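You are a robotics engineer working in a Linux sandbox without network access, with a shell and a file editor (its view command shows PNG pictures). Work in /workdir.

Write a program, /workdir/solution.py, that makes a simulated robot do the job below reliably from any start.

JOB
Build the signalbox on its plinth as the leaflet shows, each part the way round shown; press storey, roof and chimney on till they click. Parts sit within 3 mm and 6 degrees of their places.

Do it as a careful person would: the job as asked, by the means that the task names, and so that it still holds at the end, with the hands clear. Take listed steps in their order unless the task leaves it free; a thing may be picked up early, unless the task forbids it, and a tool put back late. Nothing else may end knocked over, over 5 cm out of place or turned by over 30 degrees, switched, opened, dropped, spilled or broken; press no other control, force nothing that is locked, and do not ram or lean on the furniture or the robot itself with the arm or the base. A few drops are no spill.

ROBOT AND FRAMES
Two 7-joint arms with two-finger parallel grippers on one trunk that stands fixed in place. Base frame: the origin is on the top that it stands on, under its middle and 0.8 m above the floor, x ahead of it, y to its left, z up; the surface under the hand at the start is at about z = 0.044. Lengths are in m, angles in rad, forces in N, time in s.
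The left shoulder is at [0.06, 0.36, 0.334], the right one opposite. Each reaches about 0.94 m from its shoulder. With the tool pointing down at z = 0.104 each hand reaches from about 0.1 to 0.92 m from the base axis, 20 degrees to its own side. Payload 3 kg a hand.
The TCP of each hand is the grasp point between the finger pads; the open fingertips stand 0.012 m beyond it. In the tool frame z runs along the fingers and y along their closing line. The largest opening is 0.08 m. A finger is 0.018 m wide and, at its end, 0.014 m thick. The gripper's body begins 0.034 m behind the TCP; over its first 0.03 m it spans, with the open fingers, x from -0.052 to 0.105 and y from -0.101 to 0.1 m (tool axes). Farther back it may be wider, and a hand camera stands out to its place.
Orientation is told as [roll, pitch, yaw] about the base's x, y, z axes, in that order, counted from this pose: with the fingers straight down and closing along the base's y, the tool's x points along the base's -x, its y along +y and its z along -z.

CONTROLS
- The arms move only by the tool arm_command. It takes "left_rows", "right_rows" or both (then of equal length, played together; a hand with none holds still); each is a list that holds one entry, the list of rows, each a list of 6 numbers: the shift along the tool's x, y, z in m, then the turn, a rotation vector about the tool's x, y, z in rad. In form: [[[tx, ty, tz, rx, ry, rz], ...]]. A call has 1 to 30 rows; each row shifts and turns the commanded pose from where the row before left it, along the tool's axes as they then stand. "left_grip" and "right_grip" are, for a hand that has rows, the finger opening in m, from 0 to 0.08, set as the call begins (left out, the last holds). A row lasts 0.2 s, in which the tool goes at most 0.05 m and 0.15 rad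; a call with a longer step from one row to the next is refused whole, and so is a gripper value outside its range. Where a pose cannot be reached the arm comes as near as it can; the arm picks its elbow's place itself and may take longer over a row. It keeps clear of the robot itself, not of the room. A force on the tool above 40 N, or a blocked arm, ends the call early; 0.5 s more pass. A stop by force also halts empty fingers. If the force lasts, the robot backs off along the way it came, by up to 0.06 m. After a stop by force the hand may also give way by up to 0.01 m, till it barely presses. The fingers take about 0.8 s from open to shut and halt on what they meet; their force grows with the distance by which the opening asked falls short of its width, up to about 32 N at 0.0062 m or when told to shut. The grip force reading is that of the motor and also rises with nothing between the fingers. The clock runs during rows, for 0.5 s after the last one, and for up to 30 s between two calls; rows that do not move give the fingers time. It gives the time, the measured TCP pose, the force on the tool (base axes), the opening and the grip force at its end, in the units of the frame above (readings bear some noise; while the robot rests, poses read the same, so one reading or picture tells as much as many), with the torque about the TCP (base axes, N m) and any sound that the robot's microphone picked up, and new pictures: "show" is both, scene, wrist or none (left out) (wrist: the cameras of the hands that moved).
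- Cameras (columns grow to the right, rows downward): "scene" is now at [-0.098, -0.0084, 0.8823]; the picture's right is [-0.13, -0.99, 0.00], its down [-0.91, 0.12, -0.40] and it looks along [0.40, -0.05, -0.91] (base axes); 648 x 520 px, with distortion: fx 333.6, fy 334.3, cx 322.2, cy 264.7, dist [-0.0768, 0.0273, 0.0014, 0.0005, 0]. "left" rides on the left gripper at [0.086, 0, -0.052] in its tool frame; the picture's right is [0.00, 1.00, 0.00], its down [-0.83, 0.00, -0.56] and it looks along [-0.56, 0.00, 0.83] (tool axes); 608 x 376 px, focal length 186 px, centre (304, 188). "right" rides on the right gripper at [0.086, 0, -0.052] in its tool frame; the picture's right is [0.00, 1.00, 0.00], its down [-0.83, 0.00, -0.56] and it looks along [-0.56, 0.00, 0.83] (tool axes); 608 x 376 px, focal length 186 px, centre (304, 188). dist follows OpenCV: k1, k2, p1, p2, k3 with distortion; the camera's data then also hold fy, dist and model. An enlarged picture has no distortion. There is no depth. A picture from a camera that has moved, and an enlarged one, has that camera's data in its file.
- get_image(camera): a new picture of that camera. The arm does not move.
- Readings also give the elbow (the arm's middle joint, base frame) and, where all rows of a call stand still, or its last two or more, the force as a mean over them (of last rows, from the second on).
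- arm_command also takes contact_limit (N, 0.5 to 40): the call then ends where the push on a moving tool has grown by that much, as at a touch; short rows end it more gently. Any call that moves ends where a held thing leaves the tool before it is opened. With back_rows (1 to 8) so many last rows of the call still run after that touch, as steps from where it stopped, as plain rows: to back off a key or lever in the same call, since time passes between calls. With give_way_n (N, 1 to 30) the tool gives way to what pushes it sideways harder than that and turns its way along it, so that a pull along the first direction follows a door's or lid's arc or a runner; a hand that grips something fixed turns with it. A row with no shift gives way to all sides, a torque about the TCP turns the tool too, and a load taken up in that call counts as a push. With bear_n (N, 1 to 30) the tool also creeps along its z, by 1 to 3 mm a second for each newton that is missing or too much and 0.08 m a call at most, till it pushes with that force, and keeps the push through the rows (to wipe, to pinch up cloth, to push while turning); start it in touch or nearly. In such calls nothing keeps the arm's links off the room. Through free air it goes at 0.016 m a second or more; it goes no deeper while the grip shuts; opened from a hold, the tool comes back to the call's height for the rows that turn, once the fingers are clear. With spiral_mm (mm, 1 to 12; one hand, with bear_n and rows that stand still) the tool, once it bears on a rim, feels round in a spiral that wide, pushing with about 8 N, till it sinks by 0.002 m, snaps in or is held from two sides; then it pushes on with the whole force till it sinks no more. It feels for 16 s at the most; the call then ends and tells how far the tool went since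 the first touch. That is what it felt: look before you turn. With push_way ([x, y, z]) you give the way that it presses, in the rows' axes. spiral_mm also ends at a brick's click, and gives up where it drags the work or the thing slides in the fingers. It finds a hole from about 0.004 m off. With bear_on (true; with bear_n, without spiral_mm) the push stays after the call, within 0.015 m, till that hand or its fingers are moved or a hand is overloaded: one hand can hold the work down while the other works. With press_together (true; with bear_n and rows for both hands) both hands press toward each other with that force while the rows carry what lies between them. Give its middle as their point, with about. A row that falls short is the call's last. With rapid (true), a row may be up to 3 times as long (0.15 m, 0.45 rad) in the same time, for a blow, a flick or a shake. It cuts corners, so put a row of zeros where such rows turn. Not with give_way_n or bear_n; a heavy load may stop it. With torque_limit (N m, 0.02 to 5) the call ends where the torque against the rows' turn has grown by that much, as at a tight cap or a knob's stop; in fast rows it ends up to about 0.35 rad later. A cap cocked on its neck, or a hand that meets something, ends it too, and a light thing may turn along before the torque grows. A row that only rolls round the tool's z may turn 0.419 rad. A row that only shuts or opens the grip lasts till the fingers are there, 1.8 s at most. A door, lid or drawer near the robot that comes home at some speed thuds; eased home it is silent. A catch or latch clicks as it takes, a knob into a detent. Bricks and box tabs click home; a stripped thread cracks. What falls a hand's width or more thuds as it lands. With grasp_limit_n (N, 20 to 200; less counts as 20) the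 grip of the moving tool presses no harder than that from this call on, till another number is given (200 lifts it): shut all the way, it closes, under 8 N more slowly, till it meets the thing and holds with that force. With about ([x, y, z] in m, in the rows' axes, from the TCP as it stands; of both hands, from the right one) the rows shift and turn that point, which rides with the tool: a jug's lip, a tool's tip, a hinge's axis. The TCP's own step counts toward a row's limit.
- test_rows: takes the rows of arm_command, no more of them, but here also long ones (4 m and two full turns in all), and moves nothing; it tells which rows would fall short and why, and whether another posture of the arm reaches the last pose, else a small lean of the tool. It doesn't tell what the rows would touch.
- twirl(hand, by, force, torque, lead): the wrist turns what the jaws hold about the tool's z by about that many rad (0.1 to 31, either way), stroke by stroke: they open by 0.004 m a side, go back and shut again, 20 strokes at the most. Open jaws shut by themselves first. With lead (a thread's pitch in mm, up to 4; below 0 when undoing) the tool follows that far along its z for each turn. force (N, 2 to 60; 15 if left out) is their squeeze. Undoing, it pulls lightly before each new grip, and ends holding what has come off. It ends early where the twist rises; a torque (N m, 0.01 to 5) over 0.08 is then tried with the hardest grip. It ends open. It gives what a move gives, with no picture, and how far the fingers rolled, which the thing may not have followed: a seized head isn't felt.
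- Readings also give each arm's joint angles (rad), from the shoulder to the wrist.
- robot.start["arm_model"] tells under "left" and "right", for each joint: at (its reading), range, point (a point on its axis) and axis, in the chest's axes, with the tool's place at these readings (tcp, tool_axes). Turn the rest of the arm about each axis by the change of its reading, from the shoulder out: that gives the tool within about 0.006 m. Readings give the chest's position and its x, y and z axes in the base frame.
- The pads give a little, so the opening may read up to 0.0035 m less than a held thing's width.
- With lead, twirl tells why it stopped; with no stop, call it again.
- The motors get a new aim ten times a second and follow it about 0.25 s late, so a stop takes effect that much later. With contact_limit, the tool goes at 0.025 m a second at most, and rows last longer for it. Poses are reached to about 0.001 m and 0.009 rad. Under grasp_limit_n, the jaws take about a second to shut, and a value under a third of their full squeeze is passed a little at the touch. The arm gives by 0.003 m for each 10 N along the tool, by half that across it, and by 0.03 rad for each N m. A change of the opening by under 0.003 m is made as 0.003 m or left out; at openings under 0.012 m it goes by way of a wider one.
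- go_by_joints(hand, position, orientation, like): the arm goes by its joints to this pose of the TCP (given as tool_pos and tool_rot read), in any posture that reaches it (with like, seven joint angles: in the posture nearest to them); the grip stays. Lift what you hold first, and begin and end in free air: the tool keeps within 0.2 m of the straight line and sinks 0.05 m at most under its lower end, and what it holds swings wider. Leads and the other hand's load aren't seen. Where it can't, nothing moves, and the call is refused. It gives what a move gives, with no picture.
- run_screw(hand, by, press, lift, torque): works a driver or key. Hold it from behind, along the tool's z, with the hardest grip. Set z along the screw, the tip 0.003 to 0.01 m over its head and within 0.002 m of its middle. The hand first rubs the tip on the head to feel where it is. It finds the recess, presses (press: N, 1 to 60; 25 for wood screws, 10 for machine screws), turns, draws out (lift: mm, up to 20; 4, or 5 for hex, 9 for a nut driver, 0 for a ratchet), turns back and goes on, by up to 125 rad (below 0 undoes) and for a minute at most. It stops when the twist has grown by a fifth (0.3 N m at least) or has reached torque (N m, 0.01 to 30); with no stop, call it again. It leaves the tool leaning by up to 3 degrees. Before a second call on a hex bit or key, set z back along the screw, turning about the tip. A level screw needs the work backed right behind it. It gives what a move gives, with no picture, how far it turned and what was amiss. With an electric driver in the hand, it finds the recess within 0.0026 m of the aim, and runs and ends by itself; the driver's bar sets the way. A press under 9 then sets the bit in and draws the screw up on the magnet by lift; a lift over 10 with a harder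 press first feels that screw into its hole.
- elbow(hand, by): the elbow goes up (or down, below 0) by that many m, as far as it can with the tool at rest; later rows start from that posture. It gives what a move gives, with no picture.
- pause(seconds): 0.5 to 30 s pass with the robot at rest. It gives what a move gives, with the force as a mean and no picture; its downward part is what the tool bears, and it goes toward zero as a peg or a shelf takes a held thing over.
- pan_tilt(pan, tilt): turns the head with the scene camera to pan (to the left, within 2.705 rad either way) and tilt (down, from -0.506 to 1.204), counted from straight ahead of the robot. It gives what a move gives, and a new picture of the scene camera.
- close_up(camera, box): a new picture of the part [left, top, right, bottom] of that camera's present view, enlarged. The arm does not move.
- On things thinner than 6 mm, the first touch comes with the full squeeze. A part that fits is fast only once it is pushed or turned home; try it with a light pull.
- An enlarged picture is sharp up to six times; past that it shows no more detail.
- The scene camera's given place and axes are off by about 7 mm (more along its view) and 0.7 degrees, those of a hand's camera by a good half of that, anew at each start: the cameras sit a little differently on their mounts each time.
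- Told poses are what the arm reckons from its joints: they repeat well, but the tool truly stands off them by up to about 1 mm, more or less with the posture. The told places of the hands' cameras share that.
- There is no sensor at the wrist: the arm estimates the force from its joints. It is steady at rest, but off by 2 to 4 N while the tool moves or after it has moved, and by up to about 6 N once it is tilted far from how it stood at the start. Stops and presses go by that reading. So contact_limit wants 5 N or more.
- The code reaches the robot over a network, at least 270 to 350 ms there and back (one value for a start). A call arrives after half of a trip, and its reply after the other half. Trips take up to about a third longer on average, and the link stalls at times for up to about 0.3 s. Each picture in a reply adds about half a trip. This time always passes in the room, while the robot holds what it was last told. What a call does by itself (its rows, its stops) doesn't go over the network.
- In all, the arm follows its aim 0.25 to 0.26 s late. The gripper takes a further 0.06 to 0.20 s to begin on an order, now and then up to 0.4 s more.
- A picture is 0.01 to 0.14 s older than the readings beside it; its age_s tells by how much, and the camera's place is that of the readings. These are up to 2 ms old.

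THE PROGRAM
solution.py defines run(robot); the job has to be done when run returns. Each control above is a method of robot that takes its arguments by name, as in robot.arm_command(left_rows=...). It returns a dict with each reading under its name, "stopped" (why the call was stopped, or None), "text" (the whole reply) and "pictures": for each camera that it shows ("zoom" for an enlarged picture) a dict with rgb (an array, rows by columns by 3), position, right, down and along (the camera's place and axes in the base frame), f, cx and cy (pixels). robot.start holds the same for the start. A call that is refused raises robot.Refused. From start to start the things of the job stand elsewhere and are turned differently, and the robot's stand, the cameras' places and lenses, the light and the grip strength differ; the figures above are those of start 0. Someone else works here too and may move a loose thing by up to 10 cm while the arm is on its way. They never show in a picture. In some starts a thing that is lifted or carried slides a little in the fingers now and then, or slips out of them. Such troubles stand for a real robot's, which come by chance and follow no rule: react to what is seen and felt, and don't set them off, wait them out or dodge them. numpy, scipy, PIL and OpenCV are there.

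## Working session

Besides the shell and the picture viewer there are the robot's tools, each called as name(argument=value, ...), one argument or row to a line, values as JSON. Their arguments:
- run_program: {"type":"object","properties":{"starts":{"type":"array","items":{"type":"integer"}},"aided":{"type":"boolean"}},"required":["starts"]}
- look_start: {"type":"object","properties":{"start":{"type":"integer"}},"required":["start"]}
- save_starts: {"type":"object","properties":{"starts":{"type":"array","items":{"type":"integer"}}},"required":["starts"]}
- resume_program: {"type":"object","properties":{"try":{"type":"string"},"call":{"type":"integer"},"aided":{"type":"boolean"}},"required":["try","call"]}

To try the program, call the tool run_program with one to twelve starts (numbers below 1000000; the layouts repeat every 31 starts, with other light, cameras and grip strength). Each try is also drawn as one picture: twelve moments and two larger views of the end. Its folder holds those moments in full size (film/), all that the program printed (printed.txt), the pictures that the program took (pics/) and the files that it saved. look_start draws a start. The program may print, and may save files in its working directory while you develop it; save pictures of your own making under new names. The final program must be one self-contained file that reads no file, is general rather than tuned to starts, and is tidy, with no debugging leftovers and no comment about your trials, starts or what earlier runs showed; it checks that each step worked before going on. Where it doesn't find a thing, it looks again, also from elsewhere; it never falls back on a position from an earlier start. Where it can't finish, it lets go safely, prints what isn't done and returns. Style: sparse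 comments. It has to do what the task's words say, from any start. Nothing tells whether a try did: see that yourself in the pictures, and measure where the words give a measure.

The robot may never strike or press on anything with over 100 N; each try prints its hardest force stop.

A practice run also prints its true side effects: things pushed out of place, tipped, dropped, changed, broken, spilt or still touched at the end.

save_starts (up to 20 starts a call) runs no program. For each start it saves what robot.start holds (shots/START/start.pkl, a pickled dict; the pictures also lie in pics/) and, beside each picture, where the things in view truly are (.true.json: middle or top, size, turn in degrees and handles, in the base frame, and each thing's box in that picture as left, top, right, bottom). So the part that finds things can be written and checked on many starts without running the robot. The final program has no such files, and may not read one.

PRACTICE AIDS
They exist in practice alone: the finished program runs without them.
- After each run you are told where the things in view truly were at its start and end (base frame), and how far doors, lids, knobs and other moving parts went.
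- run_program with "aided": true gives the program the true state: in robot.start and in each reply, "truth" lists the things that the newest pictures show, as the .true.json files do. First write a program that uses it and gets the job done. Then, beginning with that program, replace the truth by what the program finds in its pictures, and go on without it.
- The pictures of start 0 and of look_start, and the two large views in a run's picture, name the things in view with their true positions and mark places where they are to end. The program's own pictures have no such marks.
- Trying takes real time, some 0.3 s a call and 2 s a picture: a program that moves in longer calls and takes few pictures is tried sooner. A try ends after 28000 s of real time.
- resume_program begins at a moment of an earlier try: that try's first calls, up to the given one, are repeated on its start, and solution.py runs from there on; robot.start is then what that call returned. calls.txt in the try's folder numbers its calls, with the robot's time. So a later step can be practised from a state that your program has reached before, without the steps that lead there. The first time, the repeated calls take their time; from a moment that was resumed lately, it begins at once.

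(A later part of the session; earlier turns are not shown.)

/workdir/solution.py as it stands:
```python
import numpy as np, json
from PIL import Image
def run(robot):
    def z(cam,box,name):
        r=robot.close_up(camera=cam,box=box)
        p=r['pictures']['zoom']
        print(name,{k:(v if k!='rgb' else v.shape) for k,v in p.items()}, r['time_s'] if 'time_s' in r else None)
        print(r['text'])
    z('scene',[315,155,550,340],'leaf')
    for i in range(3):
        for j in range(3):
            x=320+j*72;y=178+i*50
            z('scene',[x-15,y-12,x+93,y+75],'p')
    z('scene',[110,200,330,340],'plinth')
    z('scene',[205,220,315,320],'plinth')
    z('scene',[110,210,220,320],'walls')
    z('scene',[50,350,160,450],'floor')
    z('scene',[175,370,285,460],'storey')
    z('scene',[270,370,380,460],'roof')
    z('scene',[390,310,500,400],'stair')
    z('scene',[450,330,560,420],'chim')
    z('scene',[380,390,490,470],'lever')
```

View /workdir/v/a.png

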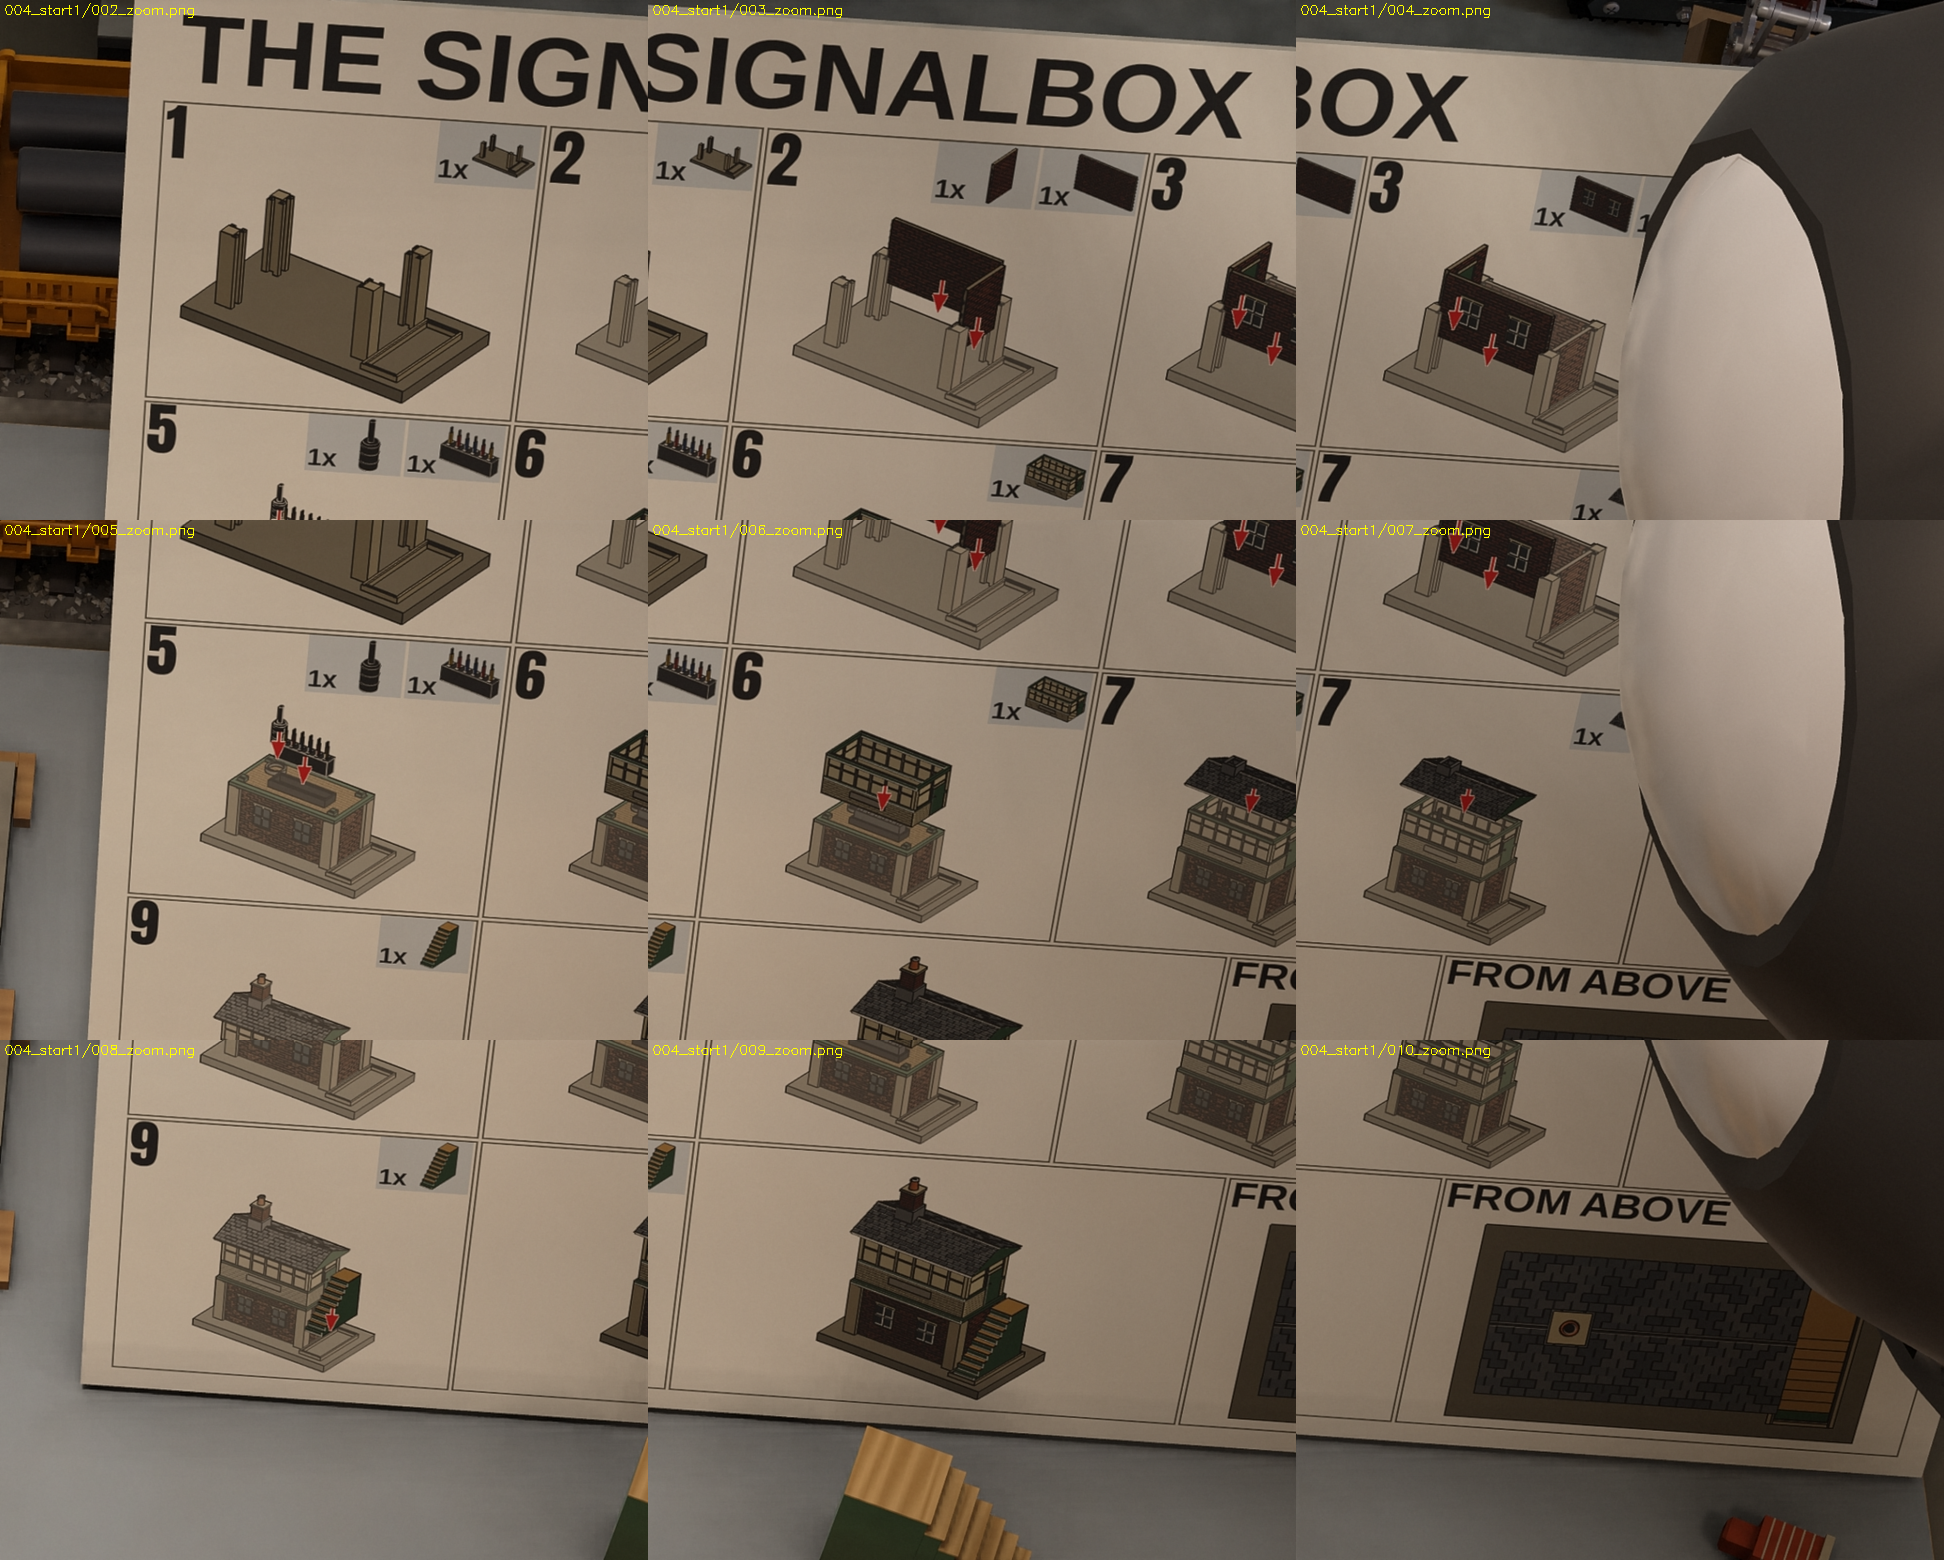

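View /workdir/v/b.png

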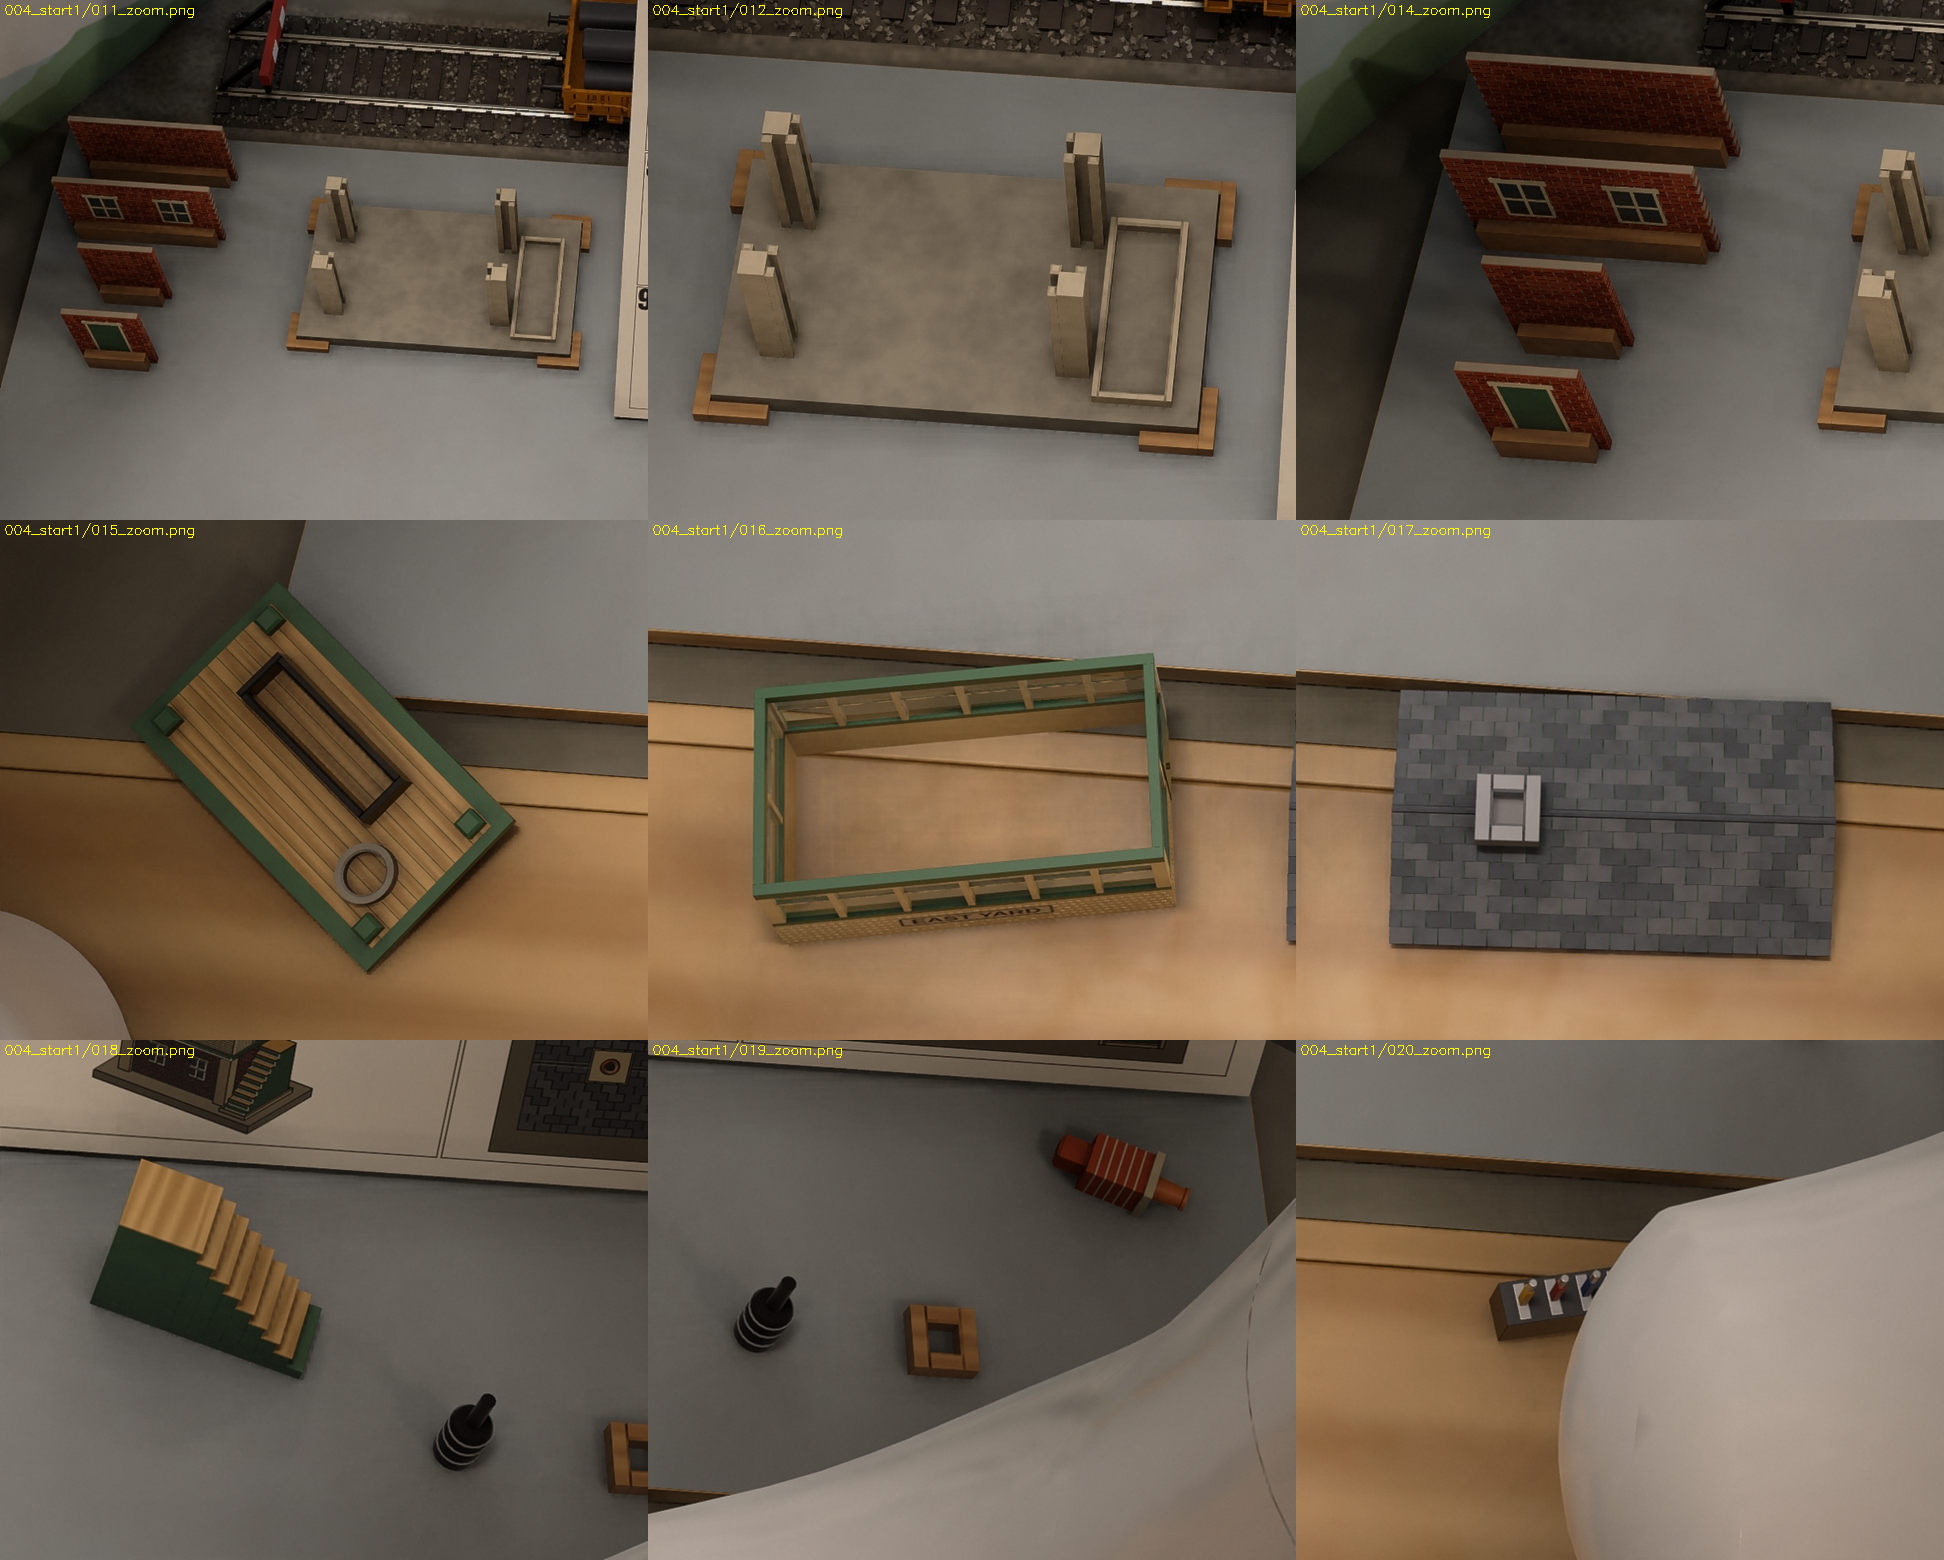

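```bash
cd /workdir; python3 -c "
import json
for t in json.load(open('shots/7/pics/000_scene.true.json'))['things']:
    if t['name'] in('leaflet','yellow wagon'): print(t)
"; pip list 2>/dev/null | head -30; which gcc cc
cat > lib0.py <<'E'
import numpy as np, json, pickle, cv2
from scipy.spatial.transform import Rotation as Rot
R0=np.diag([-1.,1.,-1.])
def pose(p,rpy=(0,0,0)):
    T=np.eye(4);T[:3,:3]=Rot.from_euler('xyz',rpy).as_matrix()@R0;T[:3,3]=p;return T
class H:
    def __init__(s,robot):
        s.r=robot;s.last=dict(robot.start);s.log=[]
    def T(s,h): return pose(s.last[h+'_tool_pos'],s.last[h+'_tool_rot'])
    def upd(s,r):
        s.last.update({k:v for k,v in r.items() if k!='pictures'}); return r
    def rows(s,A,B,step=0.04,ang=0.12):
        d=B[:3,3]-A[:3,3];w=Rot.from_matrix(A[:3,:3].T@B[:3,:3]).as_rotvec()
        n=max(1,int(np.ceil(max(np.linalg.norm(d)/step,np.linalg.norm(w)/ang))))
        out=[];R=A[:3,:3]
        for i in range(n):
            out.append(list(map(float,R.T@d/n))+list(map(float,w/n)));R=R@Rot.from_rotvec(w/n).as_matrix()
        return out
    def go(s,h,B,step=0.04,grip=None,**kw):
        rows=s.rows(s.T(h),B,step)
        for i in range(0,len(rows),30):
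            a={h+'_rows':[rows[i:i+30]]}
            if grip is not None:a[h+'_grip']=grip
            r=s.upd(s.r.arm_command(**a,**kw))
            if r['stopped']: print('STOP',r['stopped']);break
        E=np.linalg.inv(B)@s.T(h)
        print(h,'go err mm',np.round(E[:3,3]*1e3,1),np.round(Rot.from_matrix(E[:3,:3]).as_rotvec(),4),'F',r[h+'_contact_force'],'w',r[h+'_width'],'t',r['time_s'])
        return r
    def shot(s,cam,box=None,tag=''):
        r=s.r.close_up(camera=cam,box=[int(b) for b in box]) if box is not None else s.r.get_image(camera=cam)
        p=list(r['pictures'].values())[0]
        s.log.append(dict(tag=tag,cam=cam,pic=p,TL=s.T('left'),TR=s.T('right'),wl=s.last['left_width'],wr=s.last['right_width'],truth=r.get('truth')))
        return p
    def save(s): pickle.dump(s.log,open('log.pkl','wb'))
def look_pose(target,dist,yaw,pitch=0.):
    T=pose([0,0,0],(0,pitch,yaw))
    c=T[:3,:3]@np.array([0.086,0,-0.052]);a=T[:3,:3]@np.array([-0.5625,0,0.8268])
    T[:3,3]=np.array(target)-a*dist-c
    return T
def zbox(z,c=(304,188)): return [c[0]-304/z,c[1]-188/z,c[0]+304/z,c[1]+188/z]
E
cat > body.py <<'E'
def run(robot):
    h=H(robot)
    r=h.go('right',pose([0.5,-0.6,0.45],(0,0,0)))
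    print(r['text'])
    h.shot('scene')
    h.shot('scene',[450,180,575,280]);h.shot('scene',[450,230,575,330])
    h.go('left',pose([0.36,0.12,0.3],(0,0,0)))
    P=[0.43,0.03,0.04]
    for yaw,pitch,d in [(0,0.3,0.25),(0,0.55,0.22),(0,0.0,0.25),(-0.8,0.2,0.25),(-1.57,0.2,0.25),(-1.57,0.55,0.25),(-2.2,0.3,0.25)]:
        T=look_pose(P,d,yaw,pitch); print(T[:3,3])
        h.go('left',T)
        h.shot('left');h.shot('left',zbox(3))
        h.shot('scene',[60,60,360,340])
    h.save()
E
cat lib0.py body.py > solution.py
```

```text
{'name': 'leaflet', 'centre': [0.44, -0.257, 0.147], 'size': [0.42, 0.193, 0.265], 'yaw': -90.0, 'tilt': 0, 'foot_top_z': [0.014, 0.279], 'box': [339, 137, 528, 254]}
{'name': 'yellow wagon', 'centre': [0.594, -0.122, 0.04], 'size': [0.285, 0.095, 0.047], 'yaw': -90.0, 'tilt': 0, 'foot_top_z': [0.016, 0.063], 'box': [318, 153, 345, 185]}which: no gcc in (/usr/local/sbin:/usr/local/bin:/usr/sbin:/usr/bin:/sbin:/bin)
which: no cc in (/usr/local/sbin:/usr/local/bin:/usr/sbin:/usr/bin:/sbin:/bin)
```

run_program(
  starts=[1],
  aided=true,
)

```text
start 1: the program ran to its end; ended at 28 s after 33 calls; force stops 0; side effects: none; picture: runs/005_start1/film.png
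truly, at the start (base frame, m): long blind wall middle [0.497, 0.21, 0.044], turned -90.0 degrees; short blind wall middle [0.407, 0.21, 0.044], turned -90.0 degrees; door wall middle [0.362, 0.21, 0.044], turned -90.0 degrees; window wall middle [0.452, 0.21, 0.044], turned -90.0 degrees; plank floor middle [0.179, 0.252, 0.018], turned 53.0 degrees; lever frame middle [0.17, -0.296, 0.02], turned -78.0 degrees; black model heater middle [0.257, -0.36, 0.036], turned -90.0 degrees; green staircase middle [0.296, -0.286, 0.046], turned -17.0 degrees; glazed storey middle [0.16, 0.036, 0.028], turned -81.0 degrees; slate roof middle [0.169, -0.118, 0.021], turned -88.0 degrees; brick chimney middle [0.313, -0.474, 0.022], turned 68.0 degrees; stick push rod middle [0.655, -0.467, 0.261], turned to 0.0 degrees (shut 0.0, open 80.0); digger stick middle [0.628, -0.462, 0.229], turned to -0.0 degrees (shut 0.0, open 28.0); servo horn middle [0.626, -0.475, 0.238], turned to -0.0 degrees (shut 0.0, open 80.0); stick servo horn middle [0.661, -0.47, 0.237], turned to -0.0 degrees (shut 0.0, open 80.0); servo push rod middle [0.612, -0.472, 0.214], turned to 0.0 degrees (shut 0.0, open 80.0)
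truly, at the end (base frame, m): long blind wall middle [0.497, 0.21, 0.044], turned -90.0 degrees; short blind wall middle [0.407, 0.21, 0.044], turned -90.0 degrees; door wall middle [0.362, 0.21, 0.044], turned -90.0 degrees; window wall middle [0.452, 0.21, 0.044], turned -90.0 degrees; plank floor middle [0.179, 0.252, 0.018], turned 53.0 degrees; lever frame middle [0.17, -0.296, 0.02], turned -78.0 degrees; black model heater middle [0.257, -0.36, 0.036], turned -90.0 degrees; green staircase middle [0.296, -0.286, 0.046], turned -17.0 degrees; glazed storey middle [0.16, 0.036, 0.028], turned -81.0 degrees; slate roof middle [0.169, -0.118, 0.021], turned -88.0 degrees; brick chimney middle [0.313, -0.474, 0.022], turned 68.0 degrees; stone plinth middle [0.429, 0.018, 0.049], turned -90.0 degrees; signalbox kit board middle [0.367, -0.12, 0.015], turned -90.0 degrees; yellow wagon fourth wheelset middle [0.594, -0.059, 0.024], turned to -0.0 degrees (shut 0.0, open 360.0); tied bundle of pipes middle [0.577, -0.167, 0.072], turned -90.0 degrees; digger stick middle [0.628, -0.462, 0.229], turned to -0.0 degrees (shut 0.0, open 28.0)
truly, parts that move: stick push rod turns from 0 (shut) to 80 (open) degrees: 0 at the start, 0 to 0 on the way, 0 at the end; digger stick turns from 0 (shut) to 28 (open) degrees: -0 at the start, -0 to -0 on the way, -0 at the end; servo horn turns from 0 (shut) to 80 (open) degrees: -0 at the start, -0 to -0 on the way, -0 at the end; stick servo horn turns from 0 (shut) to 80 (open) degrees: -0 at the start, -0 to -0 on the way, -0 at the end; servo push rod turns from 0 (shut) to 80 (open) degrees: 0 at the start, 0 to 0 on the way, 0 at the end; yellow wagon fourth wheelset turns from 0 (shut) to 360 (open) degrees: -0 at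 the start, -0 to -0 on the way, -0 at the end
right go err mm [ 0.   0.  -0.1] [-0.002 -0.002 -0.   ] F [-1.9, 2.2, 2.1] w 0.08 t 2.5
time_s: 2.5
left_tool_pos: [0.4379, 0.2081, 0.3649]
left_tool_rot: [-0.002, 0.0, 0.0]
left_contact_force: [0.1, -0.2, 0.1]
left_torque: [0.01, 0.01, -0.04]
left_width: 0.08
left_gripper_force: 0.0
left_joint angles: [0.391, -0.456, -0.009, 2.449, -0.003, 1.147, 0.384]
left_elbow: [-0.0001, 0.385, 0.6539]
right_tool_pos: [0.5, -0.6, 0.4501]
right_tool_rot: [0.002, -0.002, 0.0]
right_contact_force: [-1.9, 2.2, 2.1]
right_torque: [-0.21, -0.04, -0.05]
right_width: 0.08
right_gripper_force: 0.0
right_joint angles: [-0.195, -0.201, -0.276, 1.981, -0.052, 1.353, -0.457]
right_elbow: [0.0699, -0.385, 0.66]
right joints allow a turn about the tool's z of: [2.443, -4.014]
chest position: [-0.0001, 0.0002, 0.3339]
chest axes: [[1.0, -0.0001, 0.0], [0.0001, 1.0, 0.0], [0.0, 0.0, 1.0]]
left go err mm [0.6 0.6 0. ] [ 0.    -0.002  0.   ] F [-0.3, 0.4, -0.2] w 0.08 t 5.6
[0.42353172 0.03       0.20393335]
left go err mm [-0.7 -0.6  0.1] [-0.0049  0.006   0.0029] F [0.0, -0.6, 0.8] w 0.08 t 7.2
[0.46571218 0.03       0.17047097]
left go err mm [ 0.2  1.  -0.3] [ 0.0054 -0.002   0.0026] F [-0.7, 0.0, -0.3] w 0.08 t 9.9
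[0.375375 0.03     0.1947  ]
left go err mm [ 0.1 -1.   0.5] [ 0.002 -0.004 -0.005] F [1.2, -0.6, 0.7] w 0.08 t 13.0
[0.4141137  0.04635715 0.20246861]
left go err mm [ 0.2 -0.1 -0.3] [-0.0028  0.005   0.0039] F [-1.0, 1.1, -0.4] w 0.08 t 16.5
[0.42998184 0.05280198 0.20246861]
left go err mm [ 0.1  0.2 -0.4] [-0.0002 -0.001   0.001 ] F [0.7, -0.5, 0.9] w 0.08 t 20.0
[ 0.43002731 -0.00429055  0.20043733]
left go err mm [0.7 0.1 0.4] [-0.0008  0.     -0.0068] F [0.2, 0.7, -0.5] w 0.08 t 22.9
[0.43380659 0.03522958 0.20393335]
left go err mm [-0.6 -0.3  0.9] [0.0038 0.     0.0038] F [-0.1, -0.6, 0.3] w 0.08 t 26.2
```

```bash
cd /workdir; ls runs/005_start1 runs/005_start1/pics | tr '\n' ' '; cat > lg.py <<'E'
import pickle,cv2,numpy as np,sys
def load(run): return pickle.load(open(f'runs/{run}/log.pkl','rb'))
def sheet(L,idx,out,cols=3,scale=1,gain=1.0):
    ims=[L[i]['pic']['rgb'][...,::-1] for i in idx]
    h=max(i.shape[0] for i in ims); w=max(i.shape[1] for i in ims)
    rows=(len(ims)+cols-1)//cols
    M=np.zeros((rows*h,cols*w,3),np.uint8)
    for k,i in enumerate(ims):
        r,c=divmod(k,cols); M[r*h:r*h+i.shape[0],c*w:c*w+i.shape[1]]=np.clip(255*(i/255.)**(1/gain),0,255)
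        cv2.putText(M,f"{idx[k]} {L[idx[k]].get('tag','')}",(c*w+4,r*h+14),0,0.45,(0,255,255),1)
    if scale!=1: M=cv2.resize(M,None,fx=scale,fy=scale,interpolation=cv2.INTER_AREA if scale<1 else cv2.INTER_CUBIC)
    cv2.imwrite(out,M)
E
python3 -c "
from lg import *
L=load('005_start1')
sheet(L,[1,2],'v/a.png',2,gain=1.5)
sheet(L,[3,4,7,13,16,19,22,15,17],'v/b.png',3)
for l in L:
    for t in (l['truth'] or []):
        if 'plinth' in t['name'] or 'board' in t['name']: print(t)
" | sort | uniq | head -5
```

```text
runs/005_start1: calls.txt film film.png log.pkl pics printed.txt solution.py  runs/005_start1/pics: 000_left.json 000_left.png 000_right.json 000_right.png 000_scene.json 000_scene.png 002_scene.json 002_scene.png 003_zoom.json 003_zoom.png 004_zoom.json 004_zoom.png 007_left.json 007_left.png 008_zoom.json 008_zoom.png 010_zoom.json 010_zoom.png 012_left.json 012_left.png 013_zoom.json 013_zoom.png 014_zoom.json 014_zoom.png 017_left.json 017_left.png 018_zoom.json 018_zoom.png 019_zoom.json 019_zoom.png 021_left.json 021_left.png 022_zoom.json 022_zoom.png 023_zoom.json 023_zoom.png 026_left.json 026_left.png 027_zoom.json 027_zoom.png 028_zoom.json 028_zoom.png 030_left.json 030_left.png 031_zoom.json 031_zoom.png 032_zoom.json 032_zoom.png 035_left.json 035_left.png 036_zoom.json 036_zoom.png 037_zoom.json 037_zoom.png {'name': 'signalbox kit board', 'centre': [0.367, -0.12, 0.015], 'size': [0.8, 0.32, 0.029], 'yaw': -90.0, 'tilt': 0, 'foot_top_z': [0.0, 0.029]}
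{'name': 'stone plinth', 'centre': [0.429, 0.018, 0.049], 'size': [0.17, 0.096, 0.07], 'yaw': -90.0, 'tilt': 0, 'foot_top_z': [0.014, 0.084]}
```

View /workdir/v/a.png

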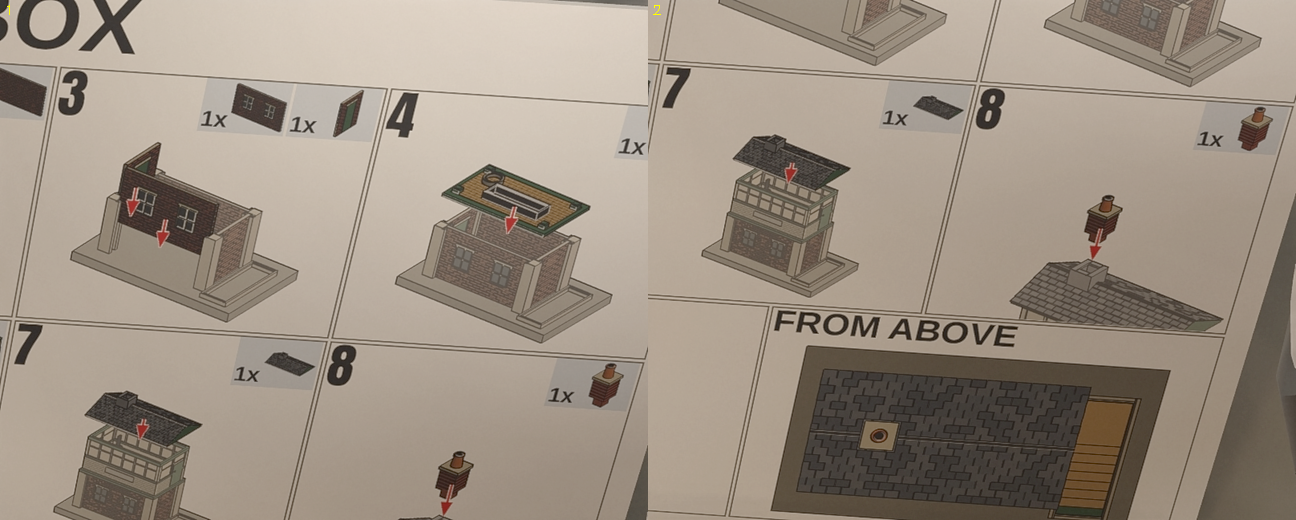

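View /workdir/v/b.png

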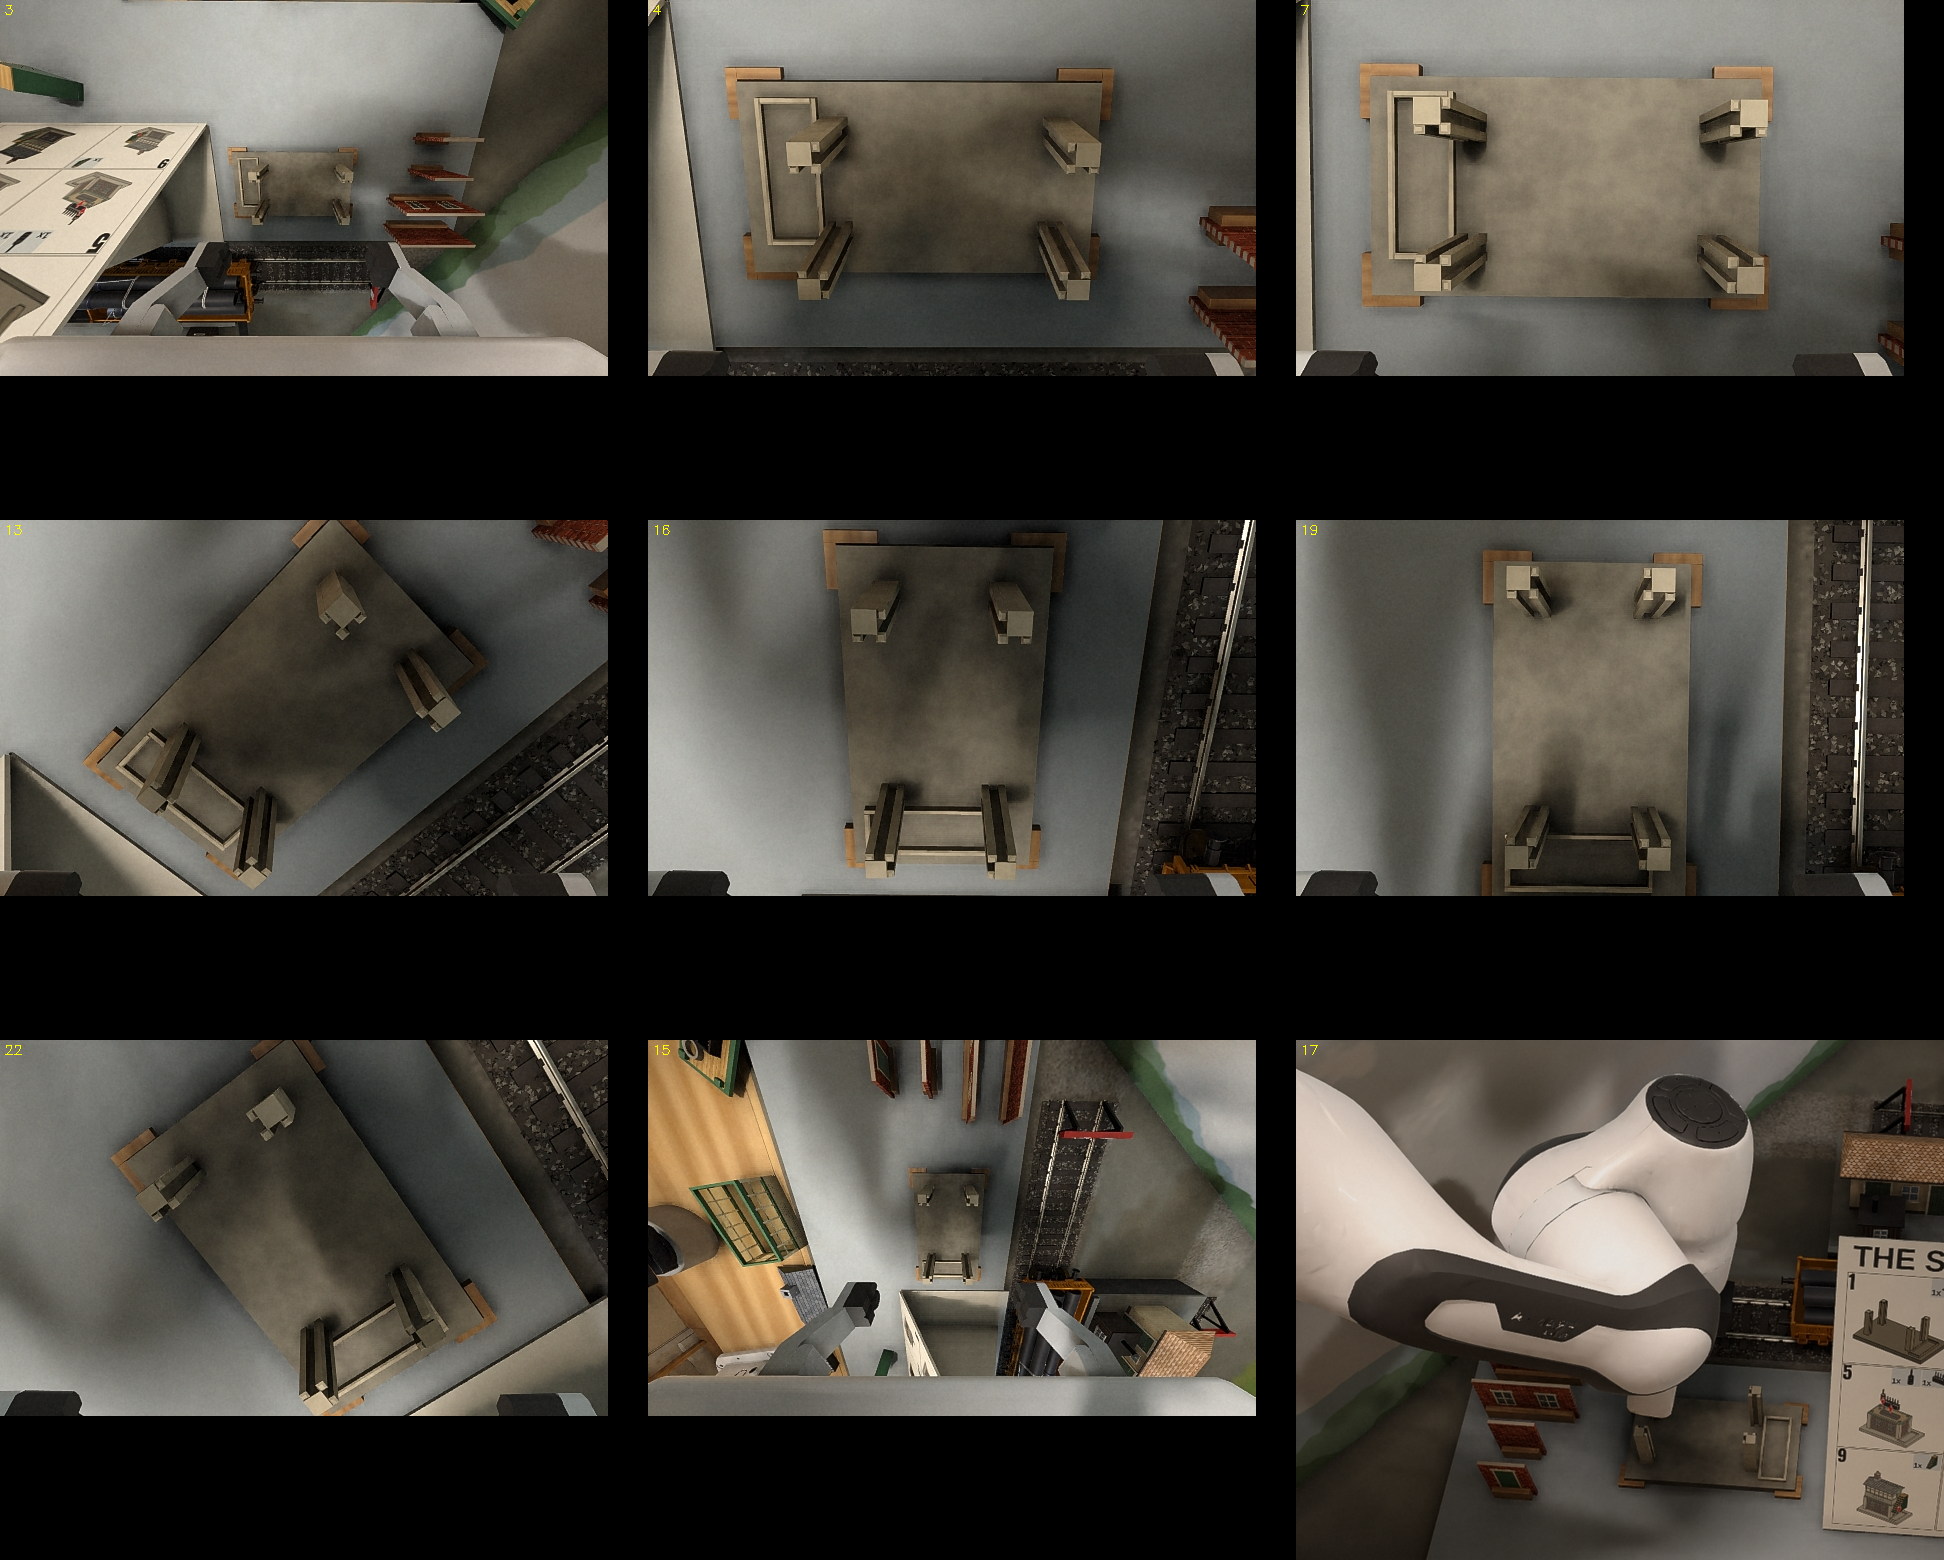

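```bash
cd /workdir; cat > body.py <<'E'
def run(robot):
    h=H(robot)
    def see(hand,P,views,tag,z):
        for yaw,pitch,d in views:
            T=look_pose(P,d,yaw,pitch)
            A=h.T(hand)
            rows=h.rows(A,T)
            h.go(hand,T)
            h.shot(hand,zbox(z),tag)
    h.go('right',pose([0.35,-0.3,0.42]))
    h.go('left',pose([0.33,0.15,0.36]))
    C=[0.33,0.15,0.45]
    T=look_pose(C,0.36,np.pi/2,-0.973);print(T[:3,3])
    h.go('right',T)
    for yaw in (0,-np.pi/2,np.pi/2-0.2):
        h.go('left',pose([0.33,0.15,0.36],(0,0,yaw)))
        h.shot('right',zbox(2.2),'hand')
    h.go('left',pose([0.33,0.15,0.36],(0,0,-np.pi/2)),grip=0.02)
    h.shot('right',zbox(5,(304,188+30)),'hand')
    h.shot('left',None,'fingers')
    h.go('left',pose([0.33,0.15,0.36],(0,0,0)),grip=0.08)
    h.shot('right',zbox(5,(304,188+30)),'hand')
    h.go('left',pose([0.33,0.3,0.36],(0,0,0)))
    h.go('right',pose([0.3,-0.2,0.36],(0,0,0)))
    h.go('right',pose([0.38,0.0,0.33],(0,0,0)))
    see('right',[0.43,0.018,0.04],[(0,0.5,0.3),(0,0.0,0.3),(0,-0.3,0.3),(0.8,0.2,0.33),(1.57,0.5,0.36),(-0.8,0,0.33)],'plinth',3.5)
    h.go('right',pose([0.25,-0.3,0.3],(0,0,0)))
    see('right',[0.296,-0.286,0.04],[(0,0.5,0.2),(0,-0.2,0.2),(0.8,-0.2,0.22),(1.4,0,0.22),(-0.8,-0.2,0.22),(-1.4,0,0.22)],'stairs',5)
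    see('right',[0.28,-0.43,0.025],[(-0.8,0,0.2),(0,0.5,0.2),(0,-0.2,0.2),(1.2,-0.1,0.2)],'chim',4)
    see('right',[0.313,-0.474,0.022],[(1.2,0.1,0.19),(0,0.4,0.19),(-0.8,0,0.19)],'chim',6)
    see('right',[0.257,-0.36,0.036],[(-0.8,-0.2,0.18),(0.5,-0.3,0.18)],'heater',6)
    see('right',[0.17,-0.296,0.02],[(0,0.5,0.19),(-1.2,-0.1,0.19),(1.57,0.2,0.19),(2.6,0.,0.2)],'lever',6)
    see('right',[0.169,-0.118,0.02],[(1.57,0.5,0.21),(1.57,-0.2,0.2),(2.6,0.,0.2),(0.5,0.3,0.2)],'roof',3.3)
    h.go('right',pose([0.3,-0.35,0.35],(0,0,0)))
    h.go('left',pose([0.3,0.15,0.3],(0,0,-1)))
    see('left',[0.16,0.036,0.028],[(-1.57,0.5,0.23),(-1.57,-0.2,0.21),(-2.4,-0.2,0.21),(-3.1,-0.2,0.21),(-3.9,0,0.22),(-0.8,0.1,0.22)],'storey',3.2)
    see('left',[0.179,0.252,0.018],[(-0.8,0.5,0.21),(-2.3,0.5,0.21),(-2.3,-0.2,0.2),(-3.1,-0.2,0.2),(-3.9,-0.2,0.2),(0.8,0.1,0.2)],'floor',3.2)
    h.go('left',pose([0.3,0.2,0.25],(0,0,0)))
    see('left',[0.43,0.21,0.044],[(0,-0.2,0.22),(0,0.5,0.24),(-1.0,0.2,0.24),(-3.1,0.3,0.26),(0.9,0,0.24)],'walls',3)
    h.go('left',pose([0.3,0.2,0.3],(0,0,-1.57)))
    see('left',[0.43,-0.097,0.14],[(-1.57,-0.6,0.3)],'leaflet',1.5)
    h.save()
E
cat lib0.py body.py > solution.py
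```

```text
(no output)
```

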